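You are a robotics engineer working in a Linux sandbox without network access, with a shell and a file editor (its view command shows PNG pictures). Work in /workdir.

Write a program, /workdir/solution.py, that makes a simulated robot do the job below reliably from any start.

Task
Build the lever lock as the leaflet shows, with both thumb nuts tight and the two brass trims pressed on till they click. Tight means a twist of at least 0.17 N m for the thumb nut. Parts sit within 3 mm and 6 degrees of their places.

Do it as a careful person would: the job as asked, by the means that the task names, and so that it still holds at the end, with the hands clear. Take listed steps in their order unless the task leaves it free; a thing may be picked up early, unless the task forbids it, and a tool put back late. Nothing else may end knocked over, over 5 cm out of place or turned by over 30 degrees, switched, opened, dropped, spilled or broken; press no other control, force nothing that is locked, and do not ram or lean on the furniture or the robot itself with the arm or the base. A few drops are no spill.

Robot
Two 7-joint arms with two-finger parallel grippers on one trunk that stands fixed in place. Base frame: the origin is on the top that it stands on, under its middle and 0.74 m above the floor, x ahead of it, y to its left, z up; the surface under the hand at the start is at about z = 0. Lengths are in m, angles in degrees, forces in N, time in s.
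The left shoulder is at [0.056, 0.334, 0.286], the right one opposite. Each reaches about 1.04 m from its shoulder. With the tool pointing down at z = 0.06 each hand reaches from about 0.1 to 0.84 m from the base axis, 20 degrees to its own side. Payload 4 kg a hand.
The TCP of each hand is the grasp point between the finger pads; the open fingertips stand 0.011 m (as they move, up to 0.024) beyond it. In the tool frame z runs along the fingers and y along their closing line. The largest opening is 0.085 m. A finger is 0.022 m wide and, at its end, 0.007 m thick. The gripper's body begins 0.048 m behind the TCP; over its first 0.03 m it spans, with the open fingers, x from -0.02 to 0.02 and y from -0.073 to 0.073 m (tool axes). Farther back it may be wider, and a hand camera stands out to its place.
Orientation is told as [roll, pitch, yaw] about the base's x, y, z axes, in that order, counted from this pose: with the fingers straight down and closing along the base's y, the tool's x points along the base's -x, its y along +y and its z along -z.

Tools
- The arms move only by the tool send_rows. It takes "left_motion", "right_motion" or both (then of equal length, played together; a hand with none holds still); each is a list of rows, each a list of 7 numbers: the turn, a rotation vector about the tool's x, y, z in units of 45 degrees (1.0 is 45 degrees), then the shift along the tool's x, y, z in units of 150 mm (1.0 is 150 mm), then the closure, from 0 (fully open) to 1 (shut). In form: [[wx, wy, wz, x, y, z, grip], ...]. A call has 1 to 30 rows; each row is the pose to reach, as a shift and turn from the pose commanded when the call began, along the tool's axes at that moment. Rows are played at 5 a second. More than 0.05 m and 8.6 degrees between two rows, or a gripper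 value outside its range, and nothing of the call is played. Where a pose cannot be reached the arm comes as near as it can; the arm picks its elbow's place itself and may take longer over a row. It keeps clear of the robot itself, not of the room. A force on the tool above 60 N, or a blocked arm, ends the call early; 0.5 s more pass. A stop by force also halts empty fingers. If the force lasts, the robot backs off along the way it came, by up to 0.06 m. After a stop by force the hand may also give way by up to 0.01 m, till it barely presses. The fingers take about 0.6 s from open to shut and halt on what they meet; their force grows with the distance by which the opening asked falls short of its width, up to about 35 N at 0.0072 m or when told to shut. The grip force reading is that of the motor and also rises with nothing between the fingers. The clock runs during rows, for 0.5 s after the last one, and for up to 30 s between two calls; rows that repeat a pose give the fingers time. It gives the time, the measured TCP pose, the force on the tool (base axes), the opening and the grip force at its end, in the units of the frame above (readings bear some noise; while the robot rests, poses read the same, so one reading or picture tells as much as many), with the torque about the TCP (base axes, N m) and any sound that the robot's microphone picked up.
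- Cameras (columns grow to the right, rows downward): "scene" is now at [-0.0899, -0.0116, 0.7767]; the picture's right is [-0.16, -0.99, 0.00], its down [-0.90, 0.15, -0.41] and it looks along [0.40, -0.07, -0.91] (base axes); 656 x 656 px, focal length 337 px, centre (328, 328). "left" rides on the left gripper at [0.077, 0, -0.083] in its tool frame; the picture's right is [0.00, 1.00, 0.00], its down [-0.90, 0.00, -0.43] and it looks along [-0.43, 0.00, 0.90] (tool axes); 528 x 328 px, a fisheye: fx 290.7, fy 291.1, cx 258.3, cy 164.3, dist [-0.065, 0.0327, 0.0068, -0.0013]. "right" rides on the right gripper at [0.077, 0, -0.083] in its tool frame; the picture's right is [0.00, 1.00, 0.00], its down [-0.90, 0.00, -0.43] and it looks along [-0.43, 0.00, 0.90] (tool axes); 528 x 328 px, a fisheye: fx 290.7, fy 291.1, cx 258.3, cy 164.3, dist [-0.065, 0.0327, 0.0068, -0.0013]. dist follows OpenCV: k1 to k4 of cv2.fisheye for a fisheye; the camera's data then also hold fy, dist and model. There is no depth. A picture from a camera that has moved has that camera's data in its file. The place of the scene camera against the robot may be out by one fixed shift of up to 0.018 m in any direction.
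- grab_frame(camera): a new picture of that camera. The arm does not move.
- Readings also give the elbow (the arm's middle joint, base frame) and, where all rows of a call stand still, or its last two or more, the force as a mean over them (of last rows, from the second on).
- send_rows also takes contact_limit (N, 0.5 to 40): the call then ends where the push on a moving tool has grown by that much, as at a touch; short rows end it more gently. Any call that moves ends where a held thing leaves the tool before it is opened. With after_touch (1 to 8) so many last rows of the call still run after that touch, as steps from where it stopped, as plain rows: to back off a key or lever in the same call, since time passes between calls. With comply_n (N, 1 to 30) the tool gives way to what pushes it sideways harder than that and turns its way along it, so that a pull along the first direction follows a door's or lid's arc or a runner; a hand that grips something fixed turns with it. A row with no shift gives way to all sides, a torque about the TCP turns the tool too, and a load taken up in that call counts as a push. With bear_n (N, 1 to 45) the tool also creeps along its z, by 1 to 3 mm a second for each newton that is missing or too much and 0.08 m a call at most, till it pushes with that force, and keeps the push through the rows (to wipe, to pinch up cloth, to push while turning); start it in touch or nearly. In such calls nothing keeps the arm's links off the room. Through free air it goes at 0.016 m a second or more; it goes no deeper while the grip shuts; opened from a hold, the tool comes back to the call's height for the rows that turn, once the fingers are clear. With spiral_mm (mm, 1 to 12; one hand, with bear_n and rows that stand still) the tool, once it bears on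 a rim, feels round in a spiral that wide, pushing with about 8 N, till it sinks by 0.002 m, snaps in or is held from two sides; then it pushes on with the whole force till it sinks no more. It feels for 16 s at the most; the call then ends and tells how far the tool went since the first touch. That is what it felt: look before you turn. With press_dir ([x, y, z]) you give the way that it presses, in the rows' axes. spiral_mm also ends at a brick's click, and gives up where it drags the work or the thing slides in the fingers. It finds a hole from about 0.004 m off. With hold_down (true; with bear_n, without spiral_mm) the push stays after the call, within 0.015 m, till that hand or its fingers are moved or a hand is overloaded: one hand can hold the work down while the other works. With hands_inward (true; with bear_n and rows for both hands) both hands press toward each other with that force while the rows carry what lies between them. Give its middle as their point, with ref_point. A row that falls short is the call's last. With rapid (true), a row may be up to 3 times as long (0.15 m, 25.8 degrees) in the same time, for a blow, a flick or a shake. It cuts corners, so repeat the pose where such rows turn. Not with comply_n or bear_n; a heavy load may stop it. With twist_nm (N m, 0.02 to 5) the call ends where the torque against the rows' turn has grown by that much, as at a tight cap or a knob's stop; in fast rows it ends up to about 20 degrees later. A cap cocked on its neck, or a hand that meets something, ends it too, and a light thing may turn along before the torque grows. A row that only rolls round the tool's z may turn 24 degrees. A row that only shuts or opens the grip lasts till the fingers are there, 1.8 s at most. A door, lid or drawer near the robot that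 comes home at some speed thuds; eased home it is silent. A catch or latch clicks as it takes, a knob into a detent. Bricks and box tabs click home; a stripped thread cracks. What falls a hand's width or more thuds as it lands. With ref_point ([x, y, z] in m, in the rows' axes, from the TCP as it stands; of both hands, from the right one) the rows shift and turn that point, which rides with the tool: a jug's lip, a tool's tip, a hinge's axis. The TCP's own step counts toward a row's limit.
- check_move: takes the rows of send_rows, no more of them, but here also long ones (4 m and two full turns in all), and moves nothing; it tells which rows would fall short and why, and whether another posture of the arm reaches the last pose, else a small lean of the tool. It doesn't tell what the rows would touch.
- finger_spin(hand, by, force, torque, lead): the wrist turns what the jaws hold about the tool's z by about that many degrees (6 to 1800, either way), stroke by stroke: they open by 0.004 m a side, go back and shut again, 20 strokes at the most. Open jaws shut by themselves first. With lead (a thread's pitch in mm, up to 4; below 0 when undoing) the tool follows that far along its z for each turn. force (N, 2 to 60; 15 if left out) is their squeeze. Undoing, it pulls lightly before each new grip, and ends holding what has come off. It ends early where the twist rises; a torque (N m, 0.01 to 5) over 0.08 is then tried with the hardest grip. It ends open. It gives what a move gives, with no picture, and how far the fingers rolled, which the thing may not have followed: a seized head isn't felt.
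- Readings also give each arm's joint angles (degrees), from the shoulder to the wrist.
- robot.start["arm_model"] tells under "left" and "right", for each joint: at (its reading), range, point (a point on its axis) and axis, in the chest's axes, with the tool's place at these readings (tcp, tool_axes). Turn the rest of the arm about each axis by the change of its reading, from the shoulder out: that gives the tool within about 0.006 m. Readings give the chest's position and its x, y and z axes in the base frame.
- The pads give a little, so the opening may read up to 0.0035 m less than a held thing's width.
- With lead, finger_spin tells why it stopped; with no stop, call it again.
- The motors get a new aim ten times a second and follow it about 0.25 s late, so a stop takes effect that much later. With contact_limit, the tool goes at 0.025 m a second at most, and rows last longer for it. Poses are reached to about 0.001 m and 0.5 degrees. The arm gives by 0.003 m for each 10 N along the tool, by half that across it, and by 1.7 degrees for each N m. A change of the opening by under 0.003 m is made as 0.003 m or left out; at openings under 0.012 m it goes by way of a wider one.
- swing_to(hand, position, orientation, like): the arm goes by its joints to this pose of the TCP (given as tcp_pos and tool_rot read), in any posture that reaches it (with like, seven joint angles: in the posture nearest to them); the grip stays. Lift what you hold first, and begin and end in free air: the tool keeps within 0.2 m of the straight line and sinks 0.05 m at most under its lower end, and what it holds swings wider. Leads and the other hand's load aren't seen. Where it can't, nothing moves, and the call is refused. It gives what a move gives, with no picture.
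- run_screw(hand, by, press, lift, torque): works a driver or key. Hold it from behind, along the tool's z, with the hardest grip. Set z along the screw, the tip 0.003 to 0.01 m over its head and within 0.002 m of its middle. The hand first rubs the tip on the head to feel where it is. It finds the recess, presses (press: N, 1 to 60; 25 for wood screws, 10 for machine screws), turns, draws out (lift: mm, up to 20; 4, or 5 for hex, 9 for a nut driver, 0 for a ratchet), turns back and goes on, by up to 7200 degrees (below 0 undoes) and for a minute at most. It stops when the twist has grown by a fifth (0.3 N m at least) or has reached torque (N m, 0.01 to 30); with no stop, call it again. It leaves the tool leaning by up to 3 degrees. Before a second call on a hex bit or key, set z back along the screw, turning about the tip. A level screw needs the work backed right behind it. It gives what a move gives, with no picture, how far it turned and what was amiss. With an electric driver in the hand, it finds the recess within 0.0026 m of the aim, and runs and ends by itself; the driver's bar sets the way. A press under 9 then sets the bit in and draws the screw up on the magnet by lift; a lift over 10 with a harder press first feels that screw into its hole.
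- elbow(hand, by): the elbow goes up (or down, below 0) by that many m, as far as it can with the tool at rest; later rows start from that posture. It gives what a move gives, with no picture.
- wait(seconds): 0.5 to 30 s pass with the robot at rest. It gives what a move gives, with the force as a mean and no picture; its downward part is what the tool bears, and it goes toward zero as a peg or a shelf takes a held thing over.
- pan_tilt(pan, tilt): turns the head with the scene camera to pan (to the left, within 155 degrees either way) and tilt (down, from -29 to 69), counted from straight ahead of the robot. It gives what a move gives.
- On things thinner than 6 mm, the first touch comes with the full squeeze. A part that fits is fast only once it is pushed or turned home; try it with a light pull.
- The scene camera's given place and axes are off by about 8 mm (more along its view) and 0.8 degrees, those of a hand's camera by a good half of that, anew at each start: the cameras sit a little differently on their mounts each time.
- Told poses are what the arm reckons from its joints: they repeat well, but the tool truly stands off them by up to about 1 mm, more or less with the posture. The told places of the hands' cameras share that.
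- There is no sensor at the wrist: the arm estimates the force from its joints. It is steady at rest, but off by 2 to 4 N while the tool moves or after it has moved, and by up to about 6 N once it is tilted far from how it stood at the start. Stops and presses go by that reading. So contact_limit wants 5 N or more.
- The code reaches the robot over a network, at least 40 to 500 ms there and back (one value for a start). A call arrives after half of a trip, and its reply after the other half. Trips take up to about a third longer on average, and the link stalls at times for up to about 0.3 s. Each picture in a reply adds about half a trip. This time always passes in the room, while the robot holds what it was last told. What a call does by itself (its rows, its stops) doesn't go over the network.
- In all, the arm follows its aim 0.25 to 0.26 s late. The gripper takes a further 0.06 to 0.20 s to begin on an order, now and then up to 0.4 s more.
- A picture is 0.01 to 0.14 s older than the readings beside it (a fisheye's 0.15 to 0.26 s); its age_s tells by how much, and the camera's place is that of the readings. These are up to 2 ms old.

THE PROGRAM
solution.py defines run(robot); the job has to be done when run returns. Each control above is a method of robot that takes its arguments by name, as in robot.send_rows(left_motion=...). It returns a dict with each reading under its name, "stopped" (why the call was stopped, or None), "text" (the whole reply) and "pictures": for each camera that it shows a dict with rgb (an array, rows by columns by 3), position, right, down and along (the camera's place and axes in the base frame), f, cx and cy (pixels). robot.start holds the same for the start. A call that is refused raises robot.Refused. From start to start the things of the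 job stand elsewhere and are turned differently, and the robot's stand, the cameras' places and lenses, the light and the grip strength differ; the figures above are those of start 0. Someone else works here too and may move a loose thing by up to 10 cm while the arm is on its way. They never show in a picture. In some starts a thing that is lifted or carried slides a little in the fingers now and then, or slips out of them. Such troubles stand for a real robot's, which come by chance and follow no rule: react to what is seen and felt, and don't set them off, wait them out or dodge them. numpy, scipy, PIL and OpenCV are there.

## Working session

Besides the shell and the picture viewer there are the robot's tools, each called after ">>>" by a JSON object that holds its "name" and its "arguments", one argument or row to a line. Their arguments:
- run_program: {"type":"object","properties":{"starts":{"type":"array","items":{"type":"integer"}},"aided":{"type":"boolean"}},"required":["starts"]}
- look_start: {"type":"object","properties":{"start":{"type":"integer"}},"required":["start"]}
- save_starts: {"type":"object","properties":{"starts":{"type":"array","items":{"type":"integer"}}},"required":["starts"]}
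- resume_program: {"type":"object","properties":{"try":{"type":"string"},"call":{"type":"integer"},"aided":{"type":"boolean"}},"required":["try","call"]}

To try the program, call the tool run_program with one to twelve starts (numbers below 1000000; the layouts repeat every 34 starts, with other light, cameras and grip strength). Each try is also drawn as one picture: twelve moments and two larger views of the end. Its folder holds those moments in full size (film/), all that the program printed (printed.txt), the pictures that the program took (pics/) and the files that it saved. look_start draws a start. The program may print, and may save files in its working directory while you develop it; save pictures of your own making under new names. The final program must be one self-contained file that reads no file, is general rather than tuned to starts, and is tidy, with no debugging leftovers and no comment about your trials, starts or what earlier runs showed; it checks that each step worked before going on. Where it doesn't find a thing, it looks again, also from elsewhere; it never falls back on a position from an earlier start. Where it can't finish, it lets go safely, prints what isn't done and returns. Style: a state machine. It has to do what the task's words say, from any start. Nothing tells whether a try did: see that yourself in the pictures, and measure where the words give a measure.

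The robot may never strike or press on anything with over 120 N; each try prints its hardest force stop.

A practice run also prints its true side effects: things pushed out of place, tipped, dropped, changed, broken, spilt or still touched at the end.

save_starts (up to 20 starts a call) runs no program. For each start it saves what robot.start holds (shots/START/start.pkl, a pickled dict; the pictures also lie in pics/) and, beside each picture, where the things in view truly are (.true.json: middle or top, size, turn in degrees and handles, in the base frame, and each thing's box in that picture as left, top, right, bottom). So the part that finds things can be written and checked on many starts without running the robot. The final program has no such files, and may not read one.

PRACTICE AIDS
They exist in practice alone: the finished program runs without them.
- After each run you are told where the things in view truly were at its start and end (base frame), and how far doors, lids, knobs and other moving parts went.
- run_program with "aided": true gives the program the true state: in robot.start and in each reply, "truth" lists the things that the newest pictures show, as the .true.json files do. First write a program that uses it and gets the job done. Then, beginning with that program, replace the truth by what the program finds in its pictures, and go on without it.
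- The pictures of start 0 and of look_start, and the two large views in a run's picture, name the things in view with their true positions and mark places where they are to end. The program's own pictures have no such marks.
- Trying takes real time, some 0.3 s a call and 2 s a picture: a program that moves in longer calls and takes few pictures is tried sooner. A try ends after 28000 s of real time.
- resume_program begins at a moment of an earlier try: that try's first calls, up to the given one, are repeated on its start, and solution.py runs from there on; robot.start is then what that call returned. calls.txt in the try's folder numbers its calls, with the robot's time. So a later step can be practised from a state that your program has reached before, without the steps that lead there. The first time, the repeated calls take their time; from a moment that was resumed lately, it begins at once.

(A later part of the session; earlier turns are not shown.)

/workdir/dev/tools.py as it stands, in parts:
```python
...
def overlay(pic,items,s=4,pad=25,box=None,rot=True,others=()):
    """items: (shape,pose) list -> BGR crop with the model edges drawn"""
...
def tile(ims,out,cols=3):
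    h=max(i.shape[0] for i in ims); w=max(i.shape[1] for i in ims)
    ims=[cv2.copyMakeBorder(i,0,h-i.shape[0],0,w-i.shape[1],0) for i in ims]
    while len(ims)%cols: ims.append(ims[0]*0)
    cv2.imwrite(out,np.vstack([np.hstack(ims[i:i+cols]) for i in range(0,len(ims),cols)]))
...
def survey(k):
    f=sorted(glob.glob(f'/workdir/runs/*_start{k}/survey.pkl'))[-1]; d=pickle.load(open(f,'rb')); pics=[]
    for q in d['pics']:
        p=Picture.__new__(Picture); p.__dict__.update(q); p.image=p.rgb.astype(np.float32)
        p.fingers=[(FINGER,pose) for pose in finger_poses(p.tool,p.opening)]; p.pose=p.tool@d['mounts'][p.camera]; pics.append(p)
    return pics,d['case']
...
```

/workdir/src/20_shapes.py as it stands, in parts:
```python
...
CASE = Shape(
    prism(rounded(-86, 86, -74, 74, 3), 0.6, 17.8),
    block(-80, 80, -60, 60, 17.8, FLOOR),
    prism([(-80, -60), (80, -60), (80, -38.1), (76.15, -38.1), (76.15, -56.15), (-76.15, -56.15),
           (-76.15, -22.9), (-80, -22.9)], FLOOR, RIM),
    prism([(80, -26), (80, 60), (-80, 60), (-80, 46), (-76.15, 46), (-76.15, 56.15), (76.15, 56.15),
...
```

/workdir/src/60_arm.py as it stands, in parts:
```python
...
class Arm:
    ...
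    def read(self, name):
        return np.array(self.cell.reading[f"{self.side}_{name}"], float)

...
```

>>> {"name": "run_program", "arguments": {
  "starts": [49,50,51,52,53,54,55,56,57]
}}

```text
start 49: the program ran to its end; ended at 59 s after 22 calls; force stops 0; side effects: none; picture: runs/010_start49/film.png
truly, at the start (base frame, m): latch bolt middle [0.209, 0.197, 0.009], turned 4.0 degrees; latch spring middle [0.243, -0.145, 0.007], turned 13.0 degrees; latch follower middle [0.162, 0.364, 0.011], turned -95.0 degrees; snib slide middle [0.343, 0.336, 0.01], turned -11.0 degrees; dead bolt middle [0.236, 0.256, 0.012], turned 0.0 degrees; red lever plate middle [0.393, 0.153, 0.018], turned -92.0 degrees; blue lever plate middle [0.334, 0.061, 0.018], turned -92.0 degrees; yellow lever plate middle [0.396, 0.247, 0.018], turned -92.0 degrees; green lever plate middle [0.34, 0.249, 0.018], turned -92.0 degrees; purple lever plate middle [0.337, 0.155, 0.018], turned -92.0 degrees; key barrel middle [0.082, 0.486, 0.011], turned 79.0 degrees; spacer sleeve middle [0.344, -0.106, 0.021], turned -118.0 degrees; spacer sleeve middle [0.436, -0.228, 0.013], turned 116.0 degrees; clear lock plate middle [0.055, -0.189, 0.009], turned -12.0 degrees; spindle knob middle [0.211, -0.242, 0.034], turned -15.0 degrees; lever key middle [0.37, -0.06, 0.044], turned -86.0 degrees
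truly, at the end (base frame, m): latch bolt middle [0.209, 0.197, 0.009], turned 4.0 degrees; latch spring middle [0.243, -0.145, 0.007], turned 13.0 degrees; latch follower middle [0.162, 0.364, 0.011], turned -95.0 degrees; snib slide middle [0.343, 0.336, 0.01], turned -11.0 degrees; dead bolt middle [0.236, 0.256, 0.012], turned 0.0 degrees; red lever plate middle [0.393, 0.153, 0.018], turned -92.0 degrees; blue lever plate middle [0.334, 0.061, 0.018], turned -92.0 degrees; yellow lever plate middle [0.396, 0.247, 0.018], turned -92.0 degrees; green lever plate middle [0.34, 0.249, 0.018], turned -92.0 degrees; purple lever plate middle [0.337, 0.155, 0.018], turned -92.0 degrees; key barrel middle [0.082, 0.486, 0.011], turned 79.0 degrees; spacer sleeve middle [0.344, -0.106, 0.021], turned -118.0 degrees; spacer sleeve middle [0.436, -0.228, 0.013], turned 116.0 degrees; clear lock plate middle [0.055, -0.189, 0.009], turned -12.0 degrees; spindle knob middle [0.211, -0.242, 0.034], turned -15.0 degrees; lever key middle [0.37, -0.06, 0.044], turned -86.0 degrees
[0.87, 0.87, 0.66] case 0.79 [193.4  89.5  -0.4] -89.8

start 50: the program ran to its end; ended at 45 s after 16 calls; force stops 0; side effects: none; picture: runs/010_start50/film.png
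truly, at the start (base frame, m): latch bolt middle [0.027, 0.609, 0.009], turned -77.0 degrees; latch spring middle [0.277, 0.238, 0.007], turned -156.0 degrees; latch follower middle [0.235, 0.605, 0.011], turned -137.0 degrees; snib slide middle [0.157, 0.506, 0.01], turned -143.0 degrees; dead bolt middle [0.327, 0.562, 0.012], turned 9.0 degrees; red lever plate middle [0.425, 0.343, 0.018], turned -88.0 degrees; blue lever plate middle [0.373, 0.247, 0.018], turned -88.0 degrees; yellow lever plate middle [0.421, 0.437, 0.018], turned -88.0 degrees; green lever plate middle [0.365, 0.435, 0.018], turned -88.0 degrees; purple lever plate middle [0.369, 0.341, 0.018], turned -88.0 degrees; key barrel middle [0.294, 0.452, 0.011], turned -18.0 degrees; spacer sleeve middle [0.115, 0.246, 0.013], turned 104.0 degrees; spacer sleeve middle [0.363, 0.177, 0.013], turned 100.0 degrees; clear lock plate middle [0.233, 0.101, 0.009], turned -67.0 degrees; spindle knob middle [0.432, -0.01, 0.034], turned -164.0 degrees; lever key middle [0.421, 0.135, 0.044], turned -90.0 degrees
truly, at the end (base frame, m): latch bolt middle [0.027, 0.609, 0.009], turned -77.0 degrees; latch spring middle [0.277, 0.238, 0.007], turned -156.0 degrees; latch follower middle [0.235, 0.605, 0.011], turned -137.0 degrees; snib slide middle [0.157, 0.506, 0.01], turned -143.0 degrees; dead bolt middle [0.327, 0.562, 0.012], turned 9.0 degrees; red lever plate middle [0.425, 0.343, 0.018], turned -88.0 degrees; blue lever plate middle [0.373, 0.247, 0.018], turned -88.0 degrees; yellow lever plate middle [0.421, 0.437, 0.018], turned -88.0 degrees; green lever plate middle [0.365, 0.435, 0.018], turned -88.0 degrees; purple lever plate middle [0.369, 0.341, 0.018], turned -88.0 degrees;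 key barrel middle [0.294, 0.452, 0.011], turned -18.0 degrees; spacer sleeve middle [0.115, 0.246, 0.013], turned 104.0 degrees; spacer sleeve middle [0.363, 0.177, 0.013], turned 100.0 degrees; clear lock plate middle [0.233, 0.101, 0.009], turned -67.0 degrees; spindle knob middle [0.432, -0.01, 0.034], turned -164.0 degrees; lever key middle [0.421, 0.135, 0.044], turned -90.0 degrees
[0.84, 0.74, 0.63] case 0.76 [242.7 340.6   0. ] -90.2

start 51: the program ran to its end; ended at 43 s after 14 calls; force stops 0; side effects: none; picture: runs/010_start51/film.png
truly, at the start (base frame, m): latch bolt middle [0.097, 0.645, 0.009], turned 160.0 degrees; latch spring middle [0.186, 0.308, 0.007], turned 70.0 degrees; latch follower middle [0.38, 0.671, 0.011], turned 100.0 degrees; snib slide middle [0.254, 0.568, 0.01], turned -91.0 degrees; dead bolt middle [0.365, 0.606, 0.012], turned 162.0 degrees; red lever plate middle [0.491, 0.393, 0.018], turned -90.0 degrees; blue lever plate middle [0.435, 0.299, 0.018], turned -90.0 degrees; yellow lever plate middle [0.49, 0.487, 0.018], turned -90.0 degrees; green lever plate middle [0.434, 0.487, 0.018], turned -90.0 degrees; purple lever plate middle [0.435, 0.393, 0.018], turned -90.0 degrees; key barrel middle [0.22, 0.521, 0.011], turned -155.0 degrees; spacer sleeve middle [0.381, 0.204, 0.013], turned -147.0 degrees; spacer sleeve middle [0.249, 0.268, 0.013], turned -122.0 degrees; clear lock plate middle [0.223, 0.125, 0.009], turned 104.0 degrees; spindle knob middle [0.335, 0.262, 0.034], turned 173.0 degrees; lever key middle [0.476, 0.122, 0.044], turned -101.0 degrees
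truly, at the end (base frame, m): latch bolt middle [0.097, 0.645, 0.009], turned 160.0 degrees; latch spring middle [0.186, 0.308, 0.007], turned 70.0 degrees; latch follower middle [0.38, 0.671, 0.011], turned 100.0 degrees; snib slide middle [0.254, 0.568, 0.01], turned -91.0 degrees; dead bolt middle [0.365, 0.606, 0.012], turned 162.0 degrees; red lever plate middle [0.491, 0.393, 0.018], turned -90.0 degrees; blue lever plate middle [0.435, 0.299, 0.018], turned -90.0 degrees; yellow lever plate middle [0.49, 0.487, 0.018], turned -90.0 degrees; green lever plate middle [0.434, 0.487, 0.018], turned -90.0 degrees; purple lever plate middle [0.435, 0.393, 0.018], turned -90.0 degrees; key barrel middle [0.22, 0.521, 0.011], turned -155.0 degrees; spacer sleeve middle [0.381, 0.204, 0.013], turned -147.0 degrees; spacer sleeve middle [0.249, 0.268, 0.013], turned -122.0 degrees; clear lock plate middle [0.223, 0.125, 0.009], turned 104.0 degrees; spindle knob middle [0.335, 0.262, 0.034], turned 173.0 degrees; lever key middle [0.476, 0.122, 0.044], turned -101.0 degrees
[0.9, 0.89, 0.68] case 0.75 [293.7 389.6  -0.4] -89.9

start 52: the program ran to its end; ended at 50 s after 16 calls; force stops 0; side effects: none; picture: runs/010_start52/film.png
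truly, at the start (base frame, m): latch bolt middle [0.239, 0.304, 0.009], turned 36.0 degrees; latch spring middle [0.508, -0.19, 0.007], turned 87.0 degrees; latch follower middle [0.411, 0.294, 0.011], turned -124.0 degrees; snib slide middle [0.062, 0.206, 0.01], turned -145.0 degrees; dead bolt middle [0.157, 0.093, 0.012], turned 8.0 degrees; red lever plate middle [0.478, -0.114, 0.018], turned -94.0 degrees; blue lever plate middle [0.415, -0.203, 0.018], turned -94.0 degrees; yellow lever plate middle [0.485, -0.02, 0.018], turned -94.0 degrees; green lever plate middle [0.429, -0.016, 0.018], turned -94.0 degrees; purple lever plate middle [0.422, -0.11, 0.018], turned -94.0 degrees; key barrel middle [0.462, 0.184, 0.011], turned -71.0 degrees; spacer sleeve middle [0.142, -0.347, 0.013], turned -45.0 degrees; spacer sleeve middle [0.434, -0.36, 0.021], turned 83.0 degrees; clear lock plate middle [0.294, -0.344, 0.009], turned -91.0 degrees; spindle knob middle [0.547, -0.427, 0.034], turned 27.0 degrees; lever key middle [0.47, -0.327, 0.044], turned -95.0 degrees
truly, at the end (base frame, m): latch bolt middle [0.239, 0.304, 0.009], turned 36.0 degrees; latch follower middle [0.411, 0.294, 0.011], turned -124.0 degrees; snib slide middle [0.062, 0.206, 0.01], turned -145.0 degrees; dead bolt middle [0.157, 0.093, 0.012], turned 8.0 degrees; red lever plate middle [0.478, -0.114, 0.018], turned -94.0 degrees; blue lever plate middle [0.415, -0.203, 0.018], turned -94.0 degrees; yellow lever plate middle [0.485, -0.02, 0.018], turned -94.0 degrees; green lever plate middle [0.429, -0.016, 0.018], turned -94.0 degrees; purple lever plate middle [0.422, -0.11, 0.018], turned -94.0 degrees; key barrel middle [0.462, 0.184, 0.011], turned -71.0 degrees; spacer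 sleeve middle [0.142, -0.347, 0.013], turned -45.0 degrees; spacer sleeve middle [0.434, -0.36, 0.021], turned 83.0 degrees; clear lock plate middle [0.294, -0.344, 0.009], turned -91.0 degrees; spindle knob middle [0.547, -0.427, 0.034], turned 27.0 degrees; lever key middle [0.47, -0.327, 0.044], turned -95.0 degrees; thumb nut middle [0.382, 0.128, 0.007], turned -81.0 degrees
[0.86, 0.64, 0.55] case 0.72 [ 292.7 -110.6   -0.8] -90.0

start 53: the program ran to its end; ended at 55 s after 18 calls; force stops 0; side effects: none; picture: runs/010_start53/film.png
truly, at the start (base frame, m): latch bolt middle [0.495, 0.768, 0.009], turned -86.0 degrees; latch spring middle [0.338, 0.52, 0.007], turned -53.0 degrees; latch follower middle [0.142, 0.389, 0.011], turned 101.0 degrees; snib slide middle [0.5, 0.636, 0.01], turned 64.0 degrees; dead bolt middle [0.283, 0.796, 0.012], turned -2.0 degrees; red lever plate middle [0.479, 0.408, 0.018], turned -85.0 degrees; blue lever plate middle [0.43, 0.31, 0.018], turned -85.0 degrees; yellow lever plate middle [0.471, 0.502, 0.018], turned -85.0 degrees; green lever plate middle [0.416, 0.498, 0.018], turned -85.0 degrees; purple lever plate middle [0.423, 0.404, 0.018], turned -85.0 degrees; key barrel middle [0.191, 0.43, 0.011], turned -74.0 degrees; spacer sleeve middle [0.256, 0.259, 0.013], turned -129.0 degrees; spacer sleeve middle [0.431, 0.21, 0.013], turned 14.0 degrees; clear lock plate middle [0.229, 0.091, 0.009], turned 161.0 degrees; spindle knob middle [0.213, 0.21, 0.034], turned -85.0 degrees; lever key middle [0.474, 0.141, 0.044], turned -84.0 degrees
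truly, at the end (base frame, m): latch bolt middle [0.495, 0.768, 0.009], turned -86.0 degrees; latch spring middle [0.338, 0.52, 0.007], turned -53.0 degrees; latch follower middle [0.142, 0.389, 0.011], turned 101.0 degrees; snib slide middle [0.5, 0.636, 0.01], turned 64.0 degrees; dead bolt middle [0.283, 0.796, 0.012], turned -2.0 degrees; red lever plate middle [0.479, 0.408, 0.018], turned -85.0 degrees; blue lever plate middle [0.43, 0.31, 0.018], turned -85.0 degrees; yellow lever plate middle [0.471, 0.502, 0.018], turned -85.0 degrees; green lever plate middle [0.416, 0.498, 0.018], turned -85.0 degrees; purple lever plate middle [0.423, 0.404, 0.018], turned -85.0 degrees; key barrel middle [0.191, 0.43, 0.011], turned -74.0 degrees; spacer sleeve middle [0.256, 0.259, 0.013], turned -129.0 degrees; spacer sleeve middle [0.431, 0.21, 0.013], turned 14.0 degrees; clear lock plate middle [0.229, 0.091, 0.009], turned 161.0 degrees; spindle knob middle [0.213, 0.21, 0.034], turned -85.0 degrees; lever key middle [0.474, 0.141, 0.044], turned -84.0 degrees
[0.9, 0.9, 0.89] case 0.75 [293.  389.7  -0.6] -90.0

start 54: the program ran to its end; ended at 44 s after 17 calls; force stops 0; side effects: none; picture: runs/010_start54/film.png
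truly, at the start (base frame, m): latch bolt middle [0.159, 0.025, 0.009], turned 6.0 degrees; latch spring middle [0.49, 0.222, 0.007], turned -8.0 degrees; latch follower middle [0.458, -0.179, 0.011], turned -137.0 degrees; snib slide middle [0.139, -0.077, 0.01], turned -123.0 degrees; dead bolt middle [0.071, 0.168, 0.012], turned 102.0 degrees; red lever plate middle [0.384, 0.179, 0.018], turned -8.0 degrees; blue lever plate middle [0.469, 0.11, 0.018], turned -8.0 degrees; yellow lever plate middle [0.291, 0.193, 0.018], turned -8.0 degrees; green lever plate middle [0.283, 0.137, 0.018], turned -8.0 degrees; purple lever plate middle [0.376, 0.124, 0.018], turned -8.0 degrees; key barrel middle [0.559, 0.002, 0.011], turned 8.0 degrees; spacer sleeve middle [0.729, 0.07, 0.013], turned -80.0 degrees; spacer sleeve middle [0.723, 0.126, 0.013], turned 154.0 degrees; clear lock plate middle [0.65, -0.165, 0.009], turned 28.0 degrees; spindle knob middle [0.66, 0.252, 0.034], turned 90.0 degrees; lever key middle [0.606, 0.159, 0.044], turned -3.0 degrees
truly, at the end (base frame, m): latch bolt middle [0.159, 0.025, 0.009], turned 6.0 degrees; latch spring middle [0.49, 0.222, 0.007], turned -8.0 degrees; latch follower middle [0.458, -0.179, 0.011], turned -137.0 degrees; snib slide middle [0.139, -0.077, 0.01], turned -123.0 degrees; dead bolt middle [0.071, 0.168, 0.012], turned 102.0 degrees; red lever plate middle [0.384, 0.179, 0.018], turned -8.0 degrees; blue lever plate middle [0.469, 0.11, 0.018], turned -8.0 degrees; yellow lever plate middle [0.291, 0.193, 0.018], turned -8.0 degrees; green lever plate middle [0.283, 0.137, 0.018], turned -8.0 degrees; purple lever plate middle [0.376, 0.124, 0.018], turned -8.0 degrees; key barrel middle [0.559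, 0.002, 0.011], turned 8.0 degrees; spacer sleeve middle [0.729, 0.07, 0.013], turned -80.0 degrees; spacer sleeve middle [0.723, 0.126, 0.013], turned 154.0 degrees; clear lock plate middle [0.65, -0.165, 0.009], turned 28.0 degrees; spindle knob middle [0.66, 0.252, 0.034], turned 90.0 degrees; lever key middle [0.606, 0.159, 0.044], turned -3.0 degrees
[0.9, 0.68, 0.47] case 0.71 [409.8  -7.1  -0.2] -0.1

start 55: the program ran to its end; ended at 51 s after 16 calls; force stops 0; side effects: none; picture: runs/010_start55/film.png
truly, at the start (base frame, m): latch bolt middle [0.323, 0.568, 0.009], turned 89.0 degrees; latch spring middle [0.498, 0.607, 0.007], turned -41.0 degrees; latch follower middle [0.23, 0.768, 0.011], turned 5.0 degrees; snib slide middle [0.172, 0.645, 0.01], turned 10.0 degrees; dead bolt middle [-0.001, 0.578, 0.012], turned 156.0 degrees; red lever plate middle [0.484, 0.38, 0.018], turned -91.0 degrees; blue lever plate middle [0.426, 0.287, 0.018], turned -91.0 degrees; yellow lever plate middle [0.486, 0.474, 0.018], turned -91.0 degrees; green lever plate middle [0.43, 0.475, 0.018], turned -91.0 degrees; purple lever plate middle [0.428, 0.381, 0.018], turned -91.0 degrees; key barrel middle [0.383, 0.66, 0.011], turned 60.0 degrees; spacer sleeve middle [0.19, 0.336, 0.013], turned -78.0 degrees; spacer sleeve middle [0.114, 0.198, 0.013], turned -91.0 degrees; clear lock plate middle [0.29, 0.179, 0.009], turned -86.0 degrees; spindle knob middle [0.58, 0.123, 0.034], turned -93.0 degrees; lever key middle [0.463, 0.175, 0.044], turned -87.0 degrees
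truly, at the end (base frame, m): latch bolt middle [0.323, 0.568, 0.009], turned 89.0 degrees; latch follower middle [0.23, 0.768, 0.011], turned 5.0 degrees; dead bolt middle [-0.001, 0.578, 0.012], turned 156.0 degrees; red lever plate middle [0.484, 0.38, 0.018], turned -91.0 degrees; blue lever plate middle [0.426, 0.287, 0.018], turned -91.0 degrees; yellow lever plate middle [0.486, 0.474, 0.018], turned -91.0 degrees; green lever plate middle [0.43, 0.475, 0.018], turned -91.0 degrees; purple lever plate middle [0.428, 0.381, 0.018], turned -91.0 degrees; key barrel middle [0.383, 0.66, 0.011], turned 60.0 degrees; spacer sleeve middle [0.114, 0.198, 0.013], turned -91.0 degrees; clear lock plate middle [0.29, 0.179, 0.009], turned -86.0 degrees; spindle knob middle [0.58, 0.123, 0.034], turned -93.0 degrees; lever key middle [0.463, 0.175, 0.044], turned -87.0 degrees; thumb nut middle [0.376, 0.753, 0.007], turned 3.0 degrees; thumb nut middle [0.26, 0.709, 0.007], turned -90.0 degrees; knob rose middle [0.377, 0.564, 0.004], turned 180.0 degrees
[0.86, 0.86, 0.69] case 0.73 [293.4 389.9  -0.3] -90.0

start 56: the program ran to its end; ended at 42 s after 16 calls; force stops 0; side effects: none; picture: runs/010_start56/film.png
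truly, at the start (base frame, m): latch bolt middle [0.299, 0.601, 0.009], turned 5.0 degrees; latch spring middle [0.162, 0.532, 0.007], turned -78.0 degrees; latch follower middle [0.282, 0.724, 0.011], turned 56.0 degrees; snib slide middle [0.312, 0.521, 0.01], turned 68.0 degrees; dead bolt middle [0.385, 0.764, 0.012], turned 1.0 degrees; red lever plate middle [0.431, 0.363, 0.018], turned -94.0 degrees; blue lever plate middle [0.368, 0.274, 0.018], turned -94.0 degrees; yellow lever plate middle [0.438, 0.457, 0.018], turned -94.0 degrees; green lever plate middle [0.383, 0.461, 0.018], turned -94.0 degrees; purple lever plate middle [0.375, 0.367, 0.018], turned -94.0 degrees; key barrel middle [0.204, 0.475, 0.011], turned -12.0 degrees; spacer sleeve middle [0.428, -0.025, 0.013], turned -57.0 degrees; spacer sleeve middle [0.389, 0.017, 0.013], turned -78.0 degrees; clear lock plate middle [0.197, 0.064, 0.009], turned 15.0 degrees; spindle knob middle [0.295, 0.194, 0.034], turned 91.0 degrees; lever key middle [0.44, 0.132, 0.044], turned -89.0 degrees
truly, at the end (base frame, m): latch bolt middle [0.299, 0.601, 0.009], turned 5.0 degrees; latch spring middle [0.162, 0.532, 0.007], turned -78.0 degrees; latch follower middle [0.282, 0.724, 0.011], turned 56.0 degrees; snib slide middle [0.312, 0.521, 0.01], turned 68.0 degrees; dead bolt middle [0.385, 0.764, 0.012], turned 1.0 degrees; red lever plate middle [0.431, 0.363, 0.018], turned -94.0 degrees; blue lever plate middle [0.368, 0.274, 0.018], turned -94.0 degrees; yellow lever plate middle [0.438, 0.457, 0.018], turned -94.0 degrees; green lever plate middle [0.383, 0.461, 0.018], turned -94.0 degrees; purple lever plate middle [0.375, 0.367, 0.018], turned -94.0 degrees; key barrel middle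 [0.204, 0.475, 0.011], turned -12.0 degrees; spacer sleeve middle [0.428, -0.025, 0.013], turned -57.0 degrees; spacer sleeve middle [0.389, 0.017, 0.013], turned -78.0 degrees; clear lock plate middle [0.197, 0.064, 0.009], turned 15.0 degrees; spindle knob middle [0.295, 0.194, 0.034], turned 91.0 degrees; lever key middle [0.44, 0.132, 0.044], turned -89.0 degrees
[0.86, 0.86, 0.86] case 0.66 [243.1 339.9  -0.1] -90.0

start 57: the program ran to its end; ended at 48 s after 13 calls; force stops 0; side effects: none; picture: runs/010_start57/film.png
truly, at the start (base frame, m): latch bolt middle [0.161, -0.029, 0.009], turned 29.0 degrees; latch spring middle [0.425, -0.129, 0.007], turned 11.0 degrees; latch follower middle [0.024, -0.145, 0.011], turned -58.0 degrees; snib slide middle [0.224, 0.075, 0.01], turned 55.0 degrees; dead bolt middle [0.207, -0.173, 0.012], turned -153.0 degrees; red lever plate middle [0.403, 0.196, 0.018], turned -1.0 degrees; blue lever plate middle [0.496, 0.139, 0.018], turned -1.0 degrees; yellow lever plate middle [0.309, 0.197, 0.018], turned -1.0 degrees; green lever plate middle [0.308, 0.141, 0.018], turned -1.0 degrees; purple lever plate middle [0.402, 0.14, 0.018], turned -1.0 degrees; key barrel middle [0.123, 0.086, 0.011], turned 97.0 degrees; spacer sleeve middle [0.701, 0.033, 0.013], turned -32.0 degrees; spacer sleeve middle [0.607, 0.055, 0.013], turned 175.0 degrees; clear lock plate middle [0.642, -0.105, 0.009], turned -53.0 degrees; spindle knob middle [0.719, 0.111, 0.042], turned -27.0 degrees; lever key middle [0.636, 0.182, 0.044], turned 0.0 degrees
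truly, at the end (base frame, m): latch bolt middle [0.161, -0.029, 0.009], turned 29.0 degrees; latch spring middle [0.425, -0.129, 0.007], turned 11.0 degrees; latch follower middle [0.024, -0.145, 0.011], turned -58.0 degrees; snib slide middle [0.224, 0.075, 0.01], turned 55.0 degrees; dead bolt middle [0.207, -0.173, 0.012], turned -153.0 degrees; red lever plate middle [0.403, 0.196, 0.018], turned -1.0 degrees; blue lever plate middle [0.496, 0.139, 0.018], turned -1.0 degrees; yellow lever plate middle [0.309, 0.197, 0.018], turned -1.0 degrees; green lever plate middle [0.308, 0.141, 0.018], turned -1.0 degrees; purple lever plate middle [0.402, 0.14, 0.018], turned -1.0 degrees; key barrel middle [0.123, 0.086, 0.011], turned 97.0 degrees; spacer sleeve middle [0.701, 0.033, 0.013], turned -32.0 degrees; spacer sleeve middle [0.607, 0.055, 0.013], turned 175.0 degrees; clear lock plate middle [0.642, -0.105, 0.009], turned -53.0 degrees; spindle knob middle [0.719, 0.111, 0.042], turned -27.0 degrees; lever key middle [0.636, 0.182, 0.044], turned 0.0 degrees
[0.83, 0.7, 0.61] case 0.74 [410.5  -7.4  -0.1] 0.1
TROUBLE no camera gets a view of that place
```

>>> {"name": "run_program", "arguments": {
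  "starts": [58,59,60,61,62,63,64,65,66]
}}

```text
start 58: the program ran to its end; ended at 57 s after 20 calls; force stops 0; side effects: none; picture: runs/011_start58/film.png
truly, at the start (base frame, m): latch bolt middle [0.189, -0.203, 0.009], turned 12.0 degrees; latch spring middle [0.573, 0.193, 0.007], turned 112.0 degrees; latch follower middle [0.251, -0.086, 0.011], turned -134.0 degrees; snib slide middle [0.255, -0.002, 0.01], turned 28.0 degrees; dead bolt middle [0.125, 0.076, 0.012], turned -151.0 degrees; red lever plate middle [0.411, 0.176, 0.018], turned -6.0 degrees; blue lever plate middle [0.498, 0.111, 0.018], turned -6.0 degrees; yellow lever plate middle [0.317, 0.185, 0.018], turned -6.0 degrees; green lever plate middle [0.311, 0.13, 0.018], turned -6.0 degrees; purple lever plate middle [0.405, 0.12, 0.018], turned -6.0 degrees; key barrel middle [0.227, 0.178, 0.011], turned -57.0 degrees; spacer sleeve middle [0.558, 0.044, 0.013], turned -146.0 degrees; spacer sleeve middle [0.776, 0.001, 0.013], turned 134.0 degrees; clear lock plate middle [0.614, -0.102, 0.009], turned 153.0 degrees; spindle knob middle [0.669, 0.026, 0.034], turned -162.0 degrees; lever key middle [0.615, 0.171, 0.044], turned 0.0 degrees
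truly, at the end (base frame, m): latch bolt middle [0.189, -0.203, 0.009], turned 12.0 degrees; latch spring middle [0.573, 0.193, 0.007], turned 112.0 degrees; latch follower middle [0.251, -0.086, 0.011], turned -134.0 degrees; snib slide middle [0.255, -0.002, 0.01], turned 28.0 degrees; dead bolt middle [0.125, 0.076, 0.012], turned -151.0 degrees; red lever plate middle [0.411, 0.176, 0.018], turned -6.0 degrees; blue lever plate middle [0.498, 0.111, 0.018], turned -6.0 degrees; yellow lever plate middle [0.317, 0.185, 0.018], turned -6.0 degrees; green lever plate middle [0.311, 0.13, 0.018], turned -6.0 degrees; purple lever plate middle [0.405, 0.12, 0.018], turned -6.0 degrees; key barrel middle [0.227, 0.178, 0.011], turned -57.0 degrees; spacer sleeve middle [0.558, 0.044, 0.013], turned -146.0 degrees; clear lock plate middle [0.614, -0.102, 0.009], turned 153.0 degrees; spindle knob middle [0.669, 0.026, 0.034], turned -162.0 degrees; lever key middle [0.615, 0.171, 0.044], turned 0.0 degrees; thumb nut middle [0.202, -0.003, 0.007], turned 176.0 degrees
[0.85, 0.72, 0.63] case 0.77 [410.7  -7.3  -0.5] 0.1

start 59: the program ran to its end; ended at 43 s after 16 calls; force stops 0; side effects: none; picture: runs/011_start59/film.png
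truly, at the start (base frame, m): latch bolt middle [0.172, 0.238, 0.009], turned 176.0 degrees; latch spring middle [0.225, -0.255, 0.007], turned 126.0 degrees; latch follower middle [0.377, 0.189, 0.011], turned -157.0 degrees; snib slide middle [0.194, -0.004, 0.01], turned 127.0 degrees; dead bolt middle [0.11, -0.004, 0.012], turned -160.0 degrees; red lever plate middle [0.477, -0.099, 0.018], turned -93.0 degrees; blue lever plate middle [0.416, -0.19, 0.018], turned -93.0 degrees; yellow lever plate middle [0.482, -0.005, 0.018], turned -93.0 degrees; green lever plate middle [0.426, -0.003, 0.018], turned -93.0 degrees; purple lever plate middle [0.421, -0.096, 0.018], turned -93.0 degrees; key barrel middle [0.159, -0.101, 0.011], turned 86.0 degrees; spacer sleeve middle [0.296, -0.266, 0.013], turned -114.0 degrees; spacer sleeve middle [0.527, -0.421, 0.013], turned -180.0 degrees; clear lock plate middle [0.248, -0.381, 0.009], turned -80.0 degrees; spindle knob middle [0.576, -0.421, 0.034], turned 40.0 degrees; lever key middle [0.464, -0.313, 0.044], turned -82.0 degrees
truly, at the end (base frame, m): latch bolt middle [0.172, 0.238, 0.009], turned 176.0 degrees; latch spring middle [0.225, -0.255, 0.007], turned 126.0 degrees; latch follower middle [0.377, 0.189, 0.011], turned -157.0 degrees; snib slide middle [0.194, -0.004, 0.01], turned 127.0 degrees; dead bolt middle [0.11, -0.004, 0.012], turned -160.0 degrees; red lever plate middle [0.477, -0.099, 0.018], turned -93.0 degrees; blue lever plate middle [0.416, -0.19, 0.018], turned -93.0 degrees; yellow lever plate middle [0.482, -0.005, 0.018], turned -93.0 degrees; green lever plate middle [0.426, -0.003, 0.018], turned -93.0 degrees; purple lever plate middle [0.421, -0.096, 0.018], turned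 -93.0 degrees; key barrel middle [0.159, -0.101, 0.011], turned 86.0 degrees; spacer sleeve middle [0.296, -0.266, 0.013], turned -114.0 degrees; spacer sleeve middle [0.527, -0.421, 0.013], turned -180.0 degrees; clear lock plate middle [0.248, -0.381, 0.009], turned -80.0 degrees; spindle knob middle [0.576, -0.421, 0.034], turned 40.0 degrees; lever key middle [0.464, -0.313, 0.044], turned -82.0 degrees
[0.8, 0.58, 0.48] case 0.75 [ 292.4 -110.7   -0.5] -90.1

start 60: the program ran to its end; ended at 38 s after 14 calls; force stops 0; side effects: none; picture: runs/011_start60/film.png
truly, at the start (base frame, m): latch bolt middle [0.299, 0.639, 0.009], turned -76.0 degrees; latch spring middle [0.605, 0.145, 0.007], turned 174.0 degrees; latch follower middle [0.125, 0.61, 0.011], turned 28.0 degrees; snib slide middle [0.405, 0.569, 0.01], turned 142.0 degrees; dead bolt middle [0.327, 0.793, 0.012], turned -5.0 degrees; red lever plate middle [0.497, 0.397, 0.018], turned -92.0 degrees; blue lever plate middle [0.438, 0.305, 0.018], turned -92.0 degrees; yellow lever plate middle [0.5, 0.491, 0.018], turned -92.0 degrees; green lever plate middle [0.444, 0.493, 0.018], turned -92.0 degrees; purple lever plate middle [0.441, 0.399, 0.018], turned -92.0 degrees; key barrel middle [0.157, 0.663, 0.011], turned -11.0 degrees; spacer sleeve middle [0.189, 0.319, 0.013], turned -105.0 degrees; spacer sleeve middle [0.425, 0.162, 0.021], turned -137.0 degrees; clear lock plate middle [0.176, 0.118, 0.009], turned 13.0 degrees; spindle knob middle [0.49, 0.149, 0.042], turned 155.0 degrees; lever key middle [0.478, 0.195, 0.044], turned -100.0 degrees
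truly, at the end (base frame, m): latch bolt middle [0.299, 0.639, 0.009], turned -76.0 degrees; latch spring middle [0.605, 0.145, 0.007], turned 174.0 degrees; latch follower middle [0.125, 0.61, 0.011], turned 28.0 degrees; snib slide middle [0.405, 0.569, 0.01], turned 142.0 degrees; dead bolt middle [0.327, 0.793, 0.012], turned -5.0 degrees; red lever plate middle [0.497, 0.397, 0.018], turned -92.0 degrees; blue lever plate middle [0.438, 0.305, 0.018], turned -92.0 degrees; yellow lever plate middle [0.5, 0.491, 0.018], turned -92.0 degrees; green lever plate middle [0.444, 0.493, 0.018], turned -92.0 degrees; purple lever plate middle [0.441, 0.399, 0.018], turned -92.0 degrees; key barrel middle [0.157, 0.663, 0.011], turned -11.0 degrees; spacer sleeve middle [0.189, 0.319, 0.013], turned -105.0 degrees; spacer sleeve middle [0.425, 0.162, 0.021], turned -137.0 degrees; clear lock plate middle [0.176, 0.118, 0.009], turned 13.0 degrees; spindle knob middle [0.49, 0.149, 0.042], turned 155.0 degrees; lever key middle [0.478, 0.195, 0.044], turned -100.0 degrees
[0.85, 0.84, 0.65] case 0.79 [292.9 390.1  -0.4] -89.9

start 61: the program ran to its end; ended at 48 s after 16 calls; force stops 0; side effects: none; picture: runs/011_start61/film.png
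truly, at the start (base frame, m): latch bolt middle [0.437, 0.115, 0.009], turned 43.0 degrees; latch spring middle [0.543, -0.367, 0.007], turned 111.0 degrees; latch follower middle [0.135, -0.125, 0.011], turned -64.0 degrees; snib slide middle [0.241, 0.107, 0.01], turned -15.0 degrees; dead bolt middle [0.079, -0.03, 0.012], turned -95.0 degrees; red lever plate middle [0.475, -0.114, 0.018], turned -89.0 degrees; blue lever plate middle [0.422, -0.209, 0.018], turned -89.0 degrees; yellow lever plate middle [0.473, -0.02, 0.018], turned -89.0 degrees; green lever plate middle [0.417, -0.021, 0.018], turned -89.0 degrees; purple lever plate middle [0.419, -0.115, 0.018], turned -89.0 degrees; key barrel middle [0.174, -0.03, 0.011], turned -54.0 degrees; spacer sleeve middle [0.138, -0.361, 0.013], turned 0.0 degrees; spacer sleeve middle [0.237, -0.232, 0.013], turned 10.0 degrees; clear lock plate middle [0.301, -0.339, 0.009], turned -89.0 degrees; spindle knob middle [0.464, -0.438, 0.034], turned -52.0 degrees; lever key middle [0.471, -0.315, 0.044], turned -90.0 degrees
truly, at the end (base frame, m): latch bolt middle [0.437, 0.115, 0.009], turned 43.0 degrees; latch spring middle [0.543, -0.367, 0.007], turned 111.0 degrees; latch follower middle [0.135, -0.125, 0.011], turned -64.0 degrees; snib slide middle [0.241, 0.107, 0.01], turned -15.0 degrees; dead bolt middle [0.079, -0.03, 0.012], turned -95.0 degrees; red lever plate middle [0.475, -0.114, 0.018], turned -89.0 degrees; blue lever plate middle [0.422, -0.209, 0.018], turned -89.0 degrees; yellow lever plate middle [0.473, -0.02, 0.018], turned -89.0 degrees; green lever plate middle [0.417, -0.021, 0.018], turned -89.0 degrees; purple lever plate middle [0.419, -0.115, 0.018], turned -89.0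 degrees; key barrel middle [0.174, -0.03, 0.011], turned -54.0 degrees; spacer sleeve middle [0.138, -0.361, 0.013], turned 0.0 degrees; spacer sleeve middle [0.237, -0.232, 0.013], turned 10.0 degrees; clear lock plate middle [0.301, -0.339, 0.009], turned -89.0 degrees; spindle knob middle [0.464, -0.438, 0.034], turned -52.0 degrees; lever key middle [0.471, -0.315, 0.044], turned -90.0 degrees
[0.88, 0.68, 0.58] case 0.79 [ 293.3 -110.4    0. ] -90.2

start 62: the program ran to its end; ended at 54 s after 18 calls; force stops 0; side effects: none; picture: runs/011_start62/film.png
truly, at the start (base frame, m): latch bolt middle [0.218, 0.053, 0.009], turned 77.0 degrees; latch spring middle [0.28, 0.051, 0.007], turned -44.0 degrees; latch follower middle [0.208, -0.062, 0.011], turned 142.0 degrees; snib slide middle [0.138, 0.178, 0.01], turned -120.0 degrees; dead bolt middle [0.282, -0.086, 0.012], turned 80.0 degrees; red lever plate middle [0.427, 0.191, 0.018], turned 5.0 degrees; blue lever plate middle [0.525, 0.143, 0.018], turned 5.0 degrees; yellow lever plate middle [0.333, 0.183, 0.018], turned 5.0 degrees; green lever plate middle [0.338, 0.128, 0.018], turned 5.0 degrees; purple lever plate middle [0.431, 0.135, 0.018], turned 5.0 degrees; key barrel middle [0.045, 0.118, 0.011], turned -26.0 degrees; spacer sleeve middle [0.683, 0.256, 0.013], turned -132.0 degrees; spacer sleeve middle [0.539, -0.039, 0.013], turned 117.0 degrees; clear lock plate middle [0.709, -0.093, 0.009], turned -52.0 degrees; spindle knob middle [0.715, 0.071, 0.034], turned 78.0 degrees; lever key middle [0.619, 0.175, 0.044], turned 1.0 degrees
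truly, at the end (base frame, m): latch bolt middle [0.218, 0.053, 0.009], turned 77.0 degrees; latch spring middle [0.28, 0.051, 0.007], turned -44.0 degrees; latch follower middle [0.208, -0.062, 0.011], turned 142.0 degrees; snib slide middle [0.138, 0.178, 0.01], turned -120.0 degrees; dead bolt middle [0.282, -0.086, 0.012], turned 80.0 degrees; red lever plate middle [0.427, 0.191, 0.018], turned 5.0 degrees; blue lever plate middle [0.525, 0.143, 0.018], turned 5.0 degrees; yellow lever plate middle [0.333, 0.183, 0.018], turned 5.0 degrees; green lever plate middle [0.338, 0.128, 0.018], turned 5.0 degrees; purple lever plate middle [0.431, 0.135, 0.018], turned 5.0 degrees; key barrel middle [0.045, 0.118, 0.011], turned -26.0 degrees; spacer sleeve middle [0.683, 0.256, 0.013], turned -132.0 degrees; spacer sleeve middle [0.539, -0.039, 0.013], turned 117.0 degrees; clear lock plate middle [0.709, -0.093, 0.009], turned -52.0 degrees; spindle knob middle [0.715, 0.071, 0.034], turned 78.0 degrees; lever key middle [0.619, 0.175, 0.044], turned 1.0 degrees
[0.87, 0.65, 0.53] case 0.38 [411.8  -4.9   0.1] 0.2

start 63: the program ran to its end; ended at 51 s after 16 calls; force stops 0; side effects: none; picture: runs/011_start63/film.png
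truly, at the start (base frame, m): latch bolt middle [0.304, 0.721, 0.009], turned -64.0 degrees; latch spring middle [0.293, 0.523, 0.007], turned -77.0 degrees; latch follower middle [0.351, 0.515, 0.011], turned 127.0 degrees; snib slide middle [0.143, 0.598, 0.01], turned 152.0 degrees; dead bolt middle [0.57, 0.697, 0.012], turned -16.0 degrees; red lever plate middle [0.491, 0.498, 0.018], turned -93.0 degrees; blue lever plate middle [0.431, 0.407, 0.018], turned -93.0 degrees; yellow lever plate middle [0.495, 0.592, 0.018], turned -93.0 degrees; green lever plate middle [0.439, 0.595, 0.018], turned -93.0 degrees; purple lever plate middle [0.435, 0.501, 0.018], turned -93.0 degrees; key barrel middle [0.114, 0.514, 0.011], turned -54.0 degrees; spacer sleeve middle [0.392, 0.007, 0.013], turned -123.0 degrees; spacer sleeve middle [0.422, 0.198, 0.021], turned 145.0 degrees; clear lock plate middle [0.15, 0.177, 0.009], turned 161.0 degrees; spindle knob middle [0.545, 0.093, 0.034], turned 139.0 degrees; lever key middle [0.466, 0.202, 0.044], turned -112.0 degrees
truly, at the end (base frame, m): latch bolt middle [0.304, 0.721, 0.009], turned -64.0 degrees; latch spring middle [0.293, 0.523, 0.007], turned -77.0 degrees; latch follower middle [0.351, 0.515, 0.011], turned 127.0 degrees; snib slide middle [0.143, 0.598, 0.01], turned 152.0 degrees; dead bolt middle [0.57, 0.697, 0.012], turned -16.0 degrees; red lever plate middle [0.491, 0.498, 0.018], turned -93.0 degrees; blue lever plate middle [0.431, 0.407, 0.018], turned -93.0 degrees; yellow lever plate middle [0.495, 0.592, 0.018], turned -93.0 degrees; green lever plate middle [0.439, 0.595, 0.018], turned -93.0 degrees; purple lever plate middle [0.435, 0.501, 0.018], turned -93.0 degrees; key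 barrel middle [0.114, 0.514, 0.011], turned -54.0 degrees; spacer sleeve middle [0.392, 0.007, 0.013], turned -123.0 degrees; spacer sleeve middle [0.422, 0.198, 0.021], turned 145.0 degrees; clear lock plate middle [0.15, 0.177, 0.009], turned 161.0 degrees; spindle knob middle [0.545, 0.093, 0.034], turned 139.0 degrees; lever key middle [0.466, 0.202, 0.044], turned -112.0 degrees
[0.89, 0.89, 0.7] case 0.77 [293.7 390.1  -0. ] -90.0

start 64: the program ran to its end; ended at 53 s after 18 calls; force stops 0; side effects: none; picture: runs/011_start64/film.png
truly, at the start (base frame, m): latch bolt middle [0.082, 0.217, 0.009], turned -135.0 degrees; latch spring middle [0.101, 0.128, 0.007], turned 35.0 degrees; latch follower middle [0.263, 0.35, 0.011], turned -165.0 degrees; snib slide middle [0.27, 0.282, 0.01], turned 52.0 degrees; dead bolt middle [0.414, 0.395, 0.012], turned -129.0 degrees; red lever plate middle [0.385, 0.071, 0.018], turned -91.0 degrees; blue lever plate middle [0.327, -0.022, 0.018], turned -91.0 degrees; yellow lever plate middle [0.386, 0.165, 0.018], turned -91.0 degrees; green lever plate middle [0.33, 0.166, 0.018], turned -91.0 degrees; purple lever plate middle [0.329, 0.072, 0.018], turned -91.0 degrees; key barrel middle [0.139, 0.427, 0.011], turned 92.0 degrees; spacer sleeve middle [0.241, -0.054, 0.013], turned 57.0 degrees; spacer sleeve middle [0.095, -0.039, 0.013], turned 57.0 degrees; clear lock plate middle [0.111, -0.182, 0.009], turned -16.0 degrees; spindle knob middle [0.416, -0.211, 0.034], turned -73.0 degrees; lever key middle [0.356, -0.168, 0.044], turned -106.0 degrees
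truly, at the end (base frame, m): latch bolt middle [0.082, 0.217, 0.009], turned -135.0 degrees; latch spring middle [0.101, 0.128, 0.007], turned 35.0 degrees; latch follower middle [0.263, 0.35, 0.011], turned -165.0 degrees; snib slide middle [0.27, 0.282, 0.01], turned 52.0 degrees; dead bolt middle [0.414, 0.395, 0.012], turned -129.0 degrees; red lever plate middle [0.385, 0.071, 0.018], turned -91.0 degrees; blue lever plate middle [0.327, -0.022, 0.018], turned -91.0 degrees; yellow lever plate middle [0.386, 0.165, 0.018], turned -91.0 degrees; green lever plate middle [0.33, 0.166, 0.018], turned -91.0 degrees; purple lever plate middle [0.329, 0.072, 0.018], turned -91.0 degrees; key barrel middle [0.139, 0.427, 0.011], turned 92.0 degrees; spacer sleeve middle [0.241, -0.054, 0.013], turned 57.0 degrees; spacer sleeve middle [0.095, -0.039, 0.013], turned 57.0 degrees; clear lock plate middle [0.111, -0.182, 0.009], turned -16.0 degrees; spindle knob middle [0.416, -0.211, 0.034], turned -73.0 degrees; lever key middle [0.356, -0.168, 0.044], turned -106.0 degrees
[0.82, 0.78, 0.64] case 0.74 [191.2  89.7  -1.5] -89.9

start 65: the program ran to its end; ended at 43 s after 16 calls; force stops 0; side effects: none; picture: runs/011_start65/film.png
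truly, at the start (base frame, m): latch bolt middle [0.402, 0.592, 0.009], turned 83.0 degrees; latch spring middle [0.436, 0.191, 0.007], turned 168.0 degrees; latch follower middle [0.277, 0.708, 0.011], turned 82.0 degrees; snib slide middle [0.073, 0.556, 0.01], turned -169.0 degrees; dead bolt middle [0.296, 0.525, 0.012], turned 106.0 degrees; red lever plate middle [0.431, 0.339, 0.018], turned -90.0 degrees; blue lever plate middle [0.375, 0.245, 0.018], turned -90.0 degrees; yellow lever plate middle [0.431, 0.433, 0.018], turned -90.0 degrees; green lever plate middle [0.375, 0.433, 0.018], turned -90.0 degrees; purple lever plate middle [0.375, 0.339, 0.018], turned -90.0 degrees; key barrel middle [0.215, 0.585, 0.011], turned 14.0 degrees; spacer sleeve middle [0.128, 0.211, 0.013], turned 74.0 degrees; spacer sleeve middle [0.409, 0.01, 0.013], turned -82.0 degrees; clear lock plate middle [0.25, 0.082, 0.009], turned -93.0 degrees; spindle knob middle [0.497, 0.026, 0.034], turned -102.0 degrees; lever key middle [0.421, 0.135, 0.044], turned -90.0 degrees
truly, at the end (base frame, m): latch bolt middle [0.402, 0.592, 0.009], turned 83.0 degrees; latch follower middle [0.277, 0.708, 0.011], turned 82.0 degrees; snib slide middle [0.073, 0.556, 0.01], turned -169.0 degrees; dead bolt middle [0.296, 0.525, 0.012], turned 106.0 degrees; red lever plate middle [0.431, 0.339, 0.018], turned -90.0 degrees; blue lever plate middle [0.375, 0.245, 0.018], turned -90.0 degrees; yellow lever plate middle [0.431, 0.433, 0.018], turned -90.0 degrees; green lever plate middle [0.375, 0.433, 0.018], turned -90.0 degrees; purple lever plate middle [0.375, 0.339, 0.018], turned -90.0 degrees; key barrel middle [0.215, 0.585, 0.011], turned 14.0 degrees; spacer sleeve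 middle [0.128, 0.211, 0.013], turned 74.0 degrees; spacer sleeve middle [0.409, 0.01, 0.013], turned -82.0 degrees; clear lock plate middle [0.25, 0.082, 0.009], turned -93.0 degrees; spindle knob middle [0.497, 0.026, 0.034], turned -102.0 degrees; thumb nut middle [0.258, 0.755, 0.007], turned -175.0 degrees; thumb nut middle [0.175, 0.602, 0.007], turned 82.0 degrees
[0.88, 0.88, 0.7] case 0.76 [243.8 340.1   1. ] -90.0

start 66: the program ran to its end; ended at 50 s after 17 calls; force stops 0; side effects: none; picture: runs/011_start66/film.png
truly, at the start (base frame, m): latch bolt middle [0.173, -0.038, 0.009], turned 27.0 degrees; latch spring middle [0.664, 0.264, 0.007], turned -26.0 degrees; latch follower middle [0.345, -0.193, 0.011], turned -162.0 degrees; snib slide middle [0.281, 0.065, 0.01], turned -92.0 degrees; dead bolt middle [0.183, 0.054, 0.012], turned 14.0 degrees; red lever plate middle [0.369, 0.185, 0.018], turned 0.0 degrees; blue lever plate middle [0.463, 0.129, 0.018], turned 0.0 degrees; yellow lever plate middle [0.275, 0.186, 0.018], turned 0.0 degrees; green lever plate middle [0.275, 0.13, 0.018], turned 0.0 degrees; purple lever plate middle [0.369, 0.129, 0.018], turned 0.0 degrees; key barrel middle [0.44, -0.115, 0.011], turned -151.0 degrees; spacer sleeve middle [0.531, -0.034, 0.013], turned 126.0 degrees; spacer sleeve middle [0.759, 0.124, 0.013], turned -83.0 degrees; clear lock plate middle [0.726, -0.056, 0.009], turned 169.0 degrees; spindle knob middle [0.585, -0.038, 0.034], turned -13.0 degrees; lever key middle [0.615, 0.171, 0.044], turned 0.0 degrees
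truly, at the end (base frame, m): latch bolt middle [0.173, -0.038, 0.009], turned 27.0 degrees; latch spring middle [0.664, 0.264, 0.007], turned -26.0 degrees; latch follower middle [0.345, -0.193, 0.011], turned -162.0 degrees; snib slide middle [0.281, 0.065, 0.01], turned -92.0 degrees; dead bolt middle [0.183, 0.054, 0.012], turned 14.0 degrees; red lever plate middle [0.369, 0.185, 0.018], turned 0.0 degrees; blue lever plate middle [0.463, 0.129, 0.018], turned 0.0 degrees; yellow lever plate middle [0.275, 0.186, 0.018], turned 0.0 degrees; green lever plate middle [0.275, 0.13, 0.018], turned 0.0 degrees; purple lever plate middle [0.369, 0.129, 0.018], turned 0.0 degrees; key barrel middle [0.44, -0.115, 0.011], turned -151.0 degrees; spacer sleeve middle [0.531, -0.034, 0.013], turned 126.0 degrees; spacer sleeve middle [0.759, 0.124, 0.013], turned -83.0 degrees; clear lock plate middle [0.726, -0.056, 0.009], turned 169.0 degrees; spindle knob middle [0.585, -0.038, 0.034], turned -13.0 degrees; lever key middle [0.615, 0.171, 0.044], turned 0.0 degrees
[0.86, 0.64, 0.49] case 0.73 [409.4  -7.2  -0.6] 0.2
```

```bash
cd /workdir
cat >> dev/tools.py <<'EOF'
SURVEYS=[0,2,4,33,35,37]+list(range(39,67))
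EOF
python - <<'EOF'
exec(open('/workdir/dev/tools.py').read())
pics,C=survey(62)
ims=[overlay(p,[(CASE,C)] if p.name=='case' else [],1.25,box=[0,0,528,328]) for p in pics[2:8]]
for k in (43,56,61):
    pics,C=survey(k); ims.append(overlay(pics[3],[],1.25,box=[0,0,528,328]))
tile(ims,'v/a.png',3)
EOF
```

```text
(no output)
```

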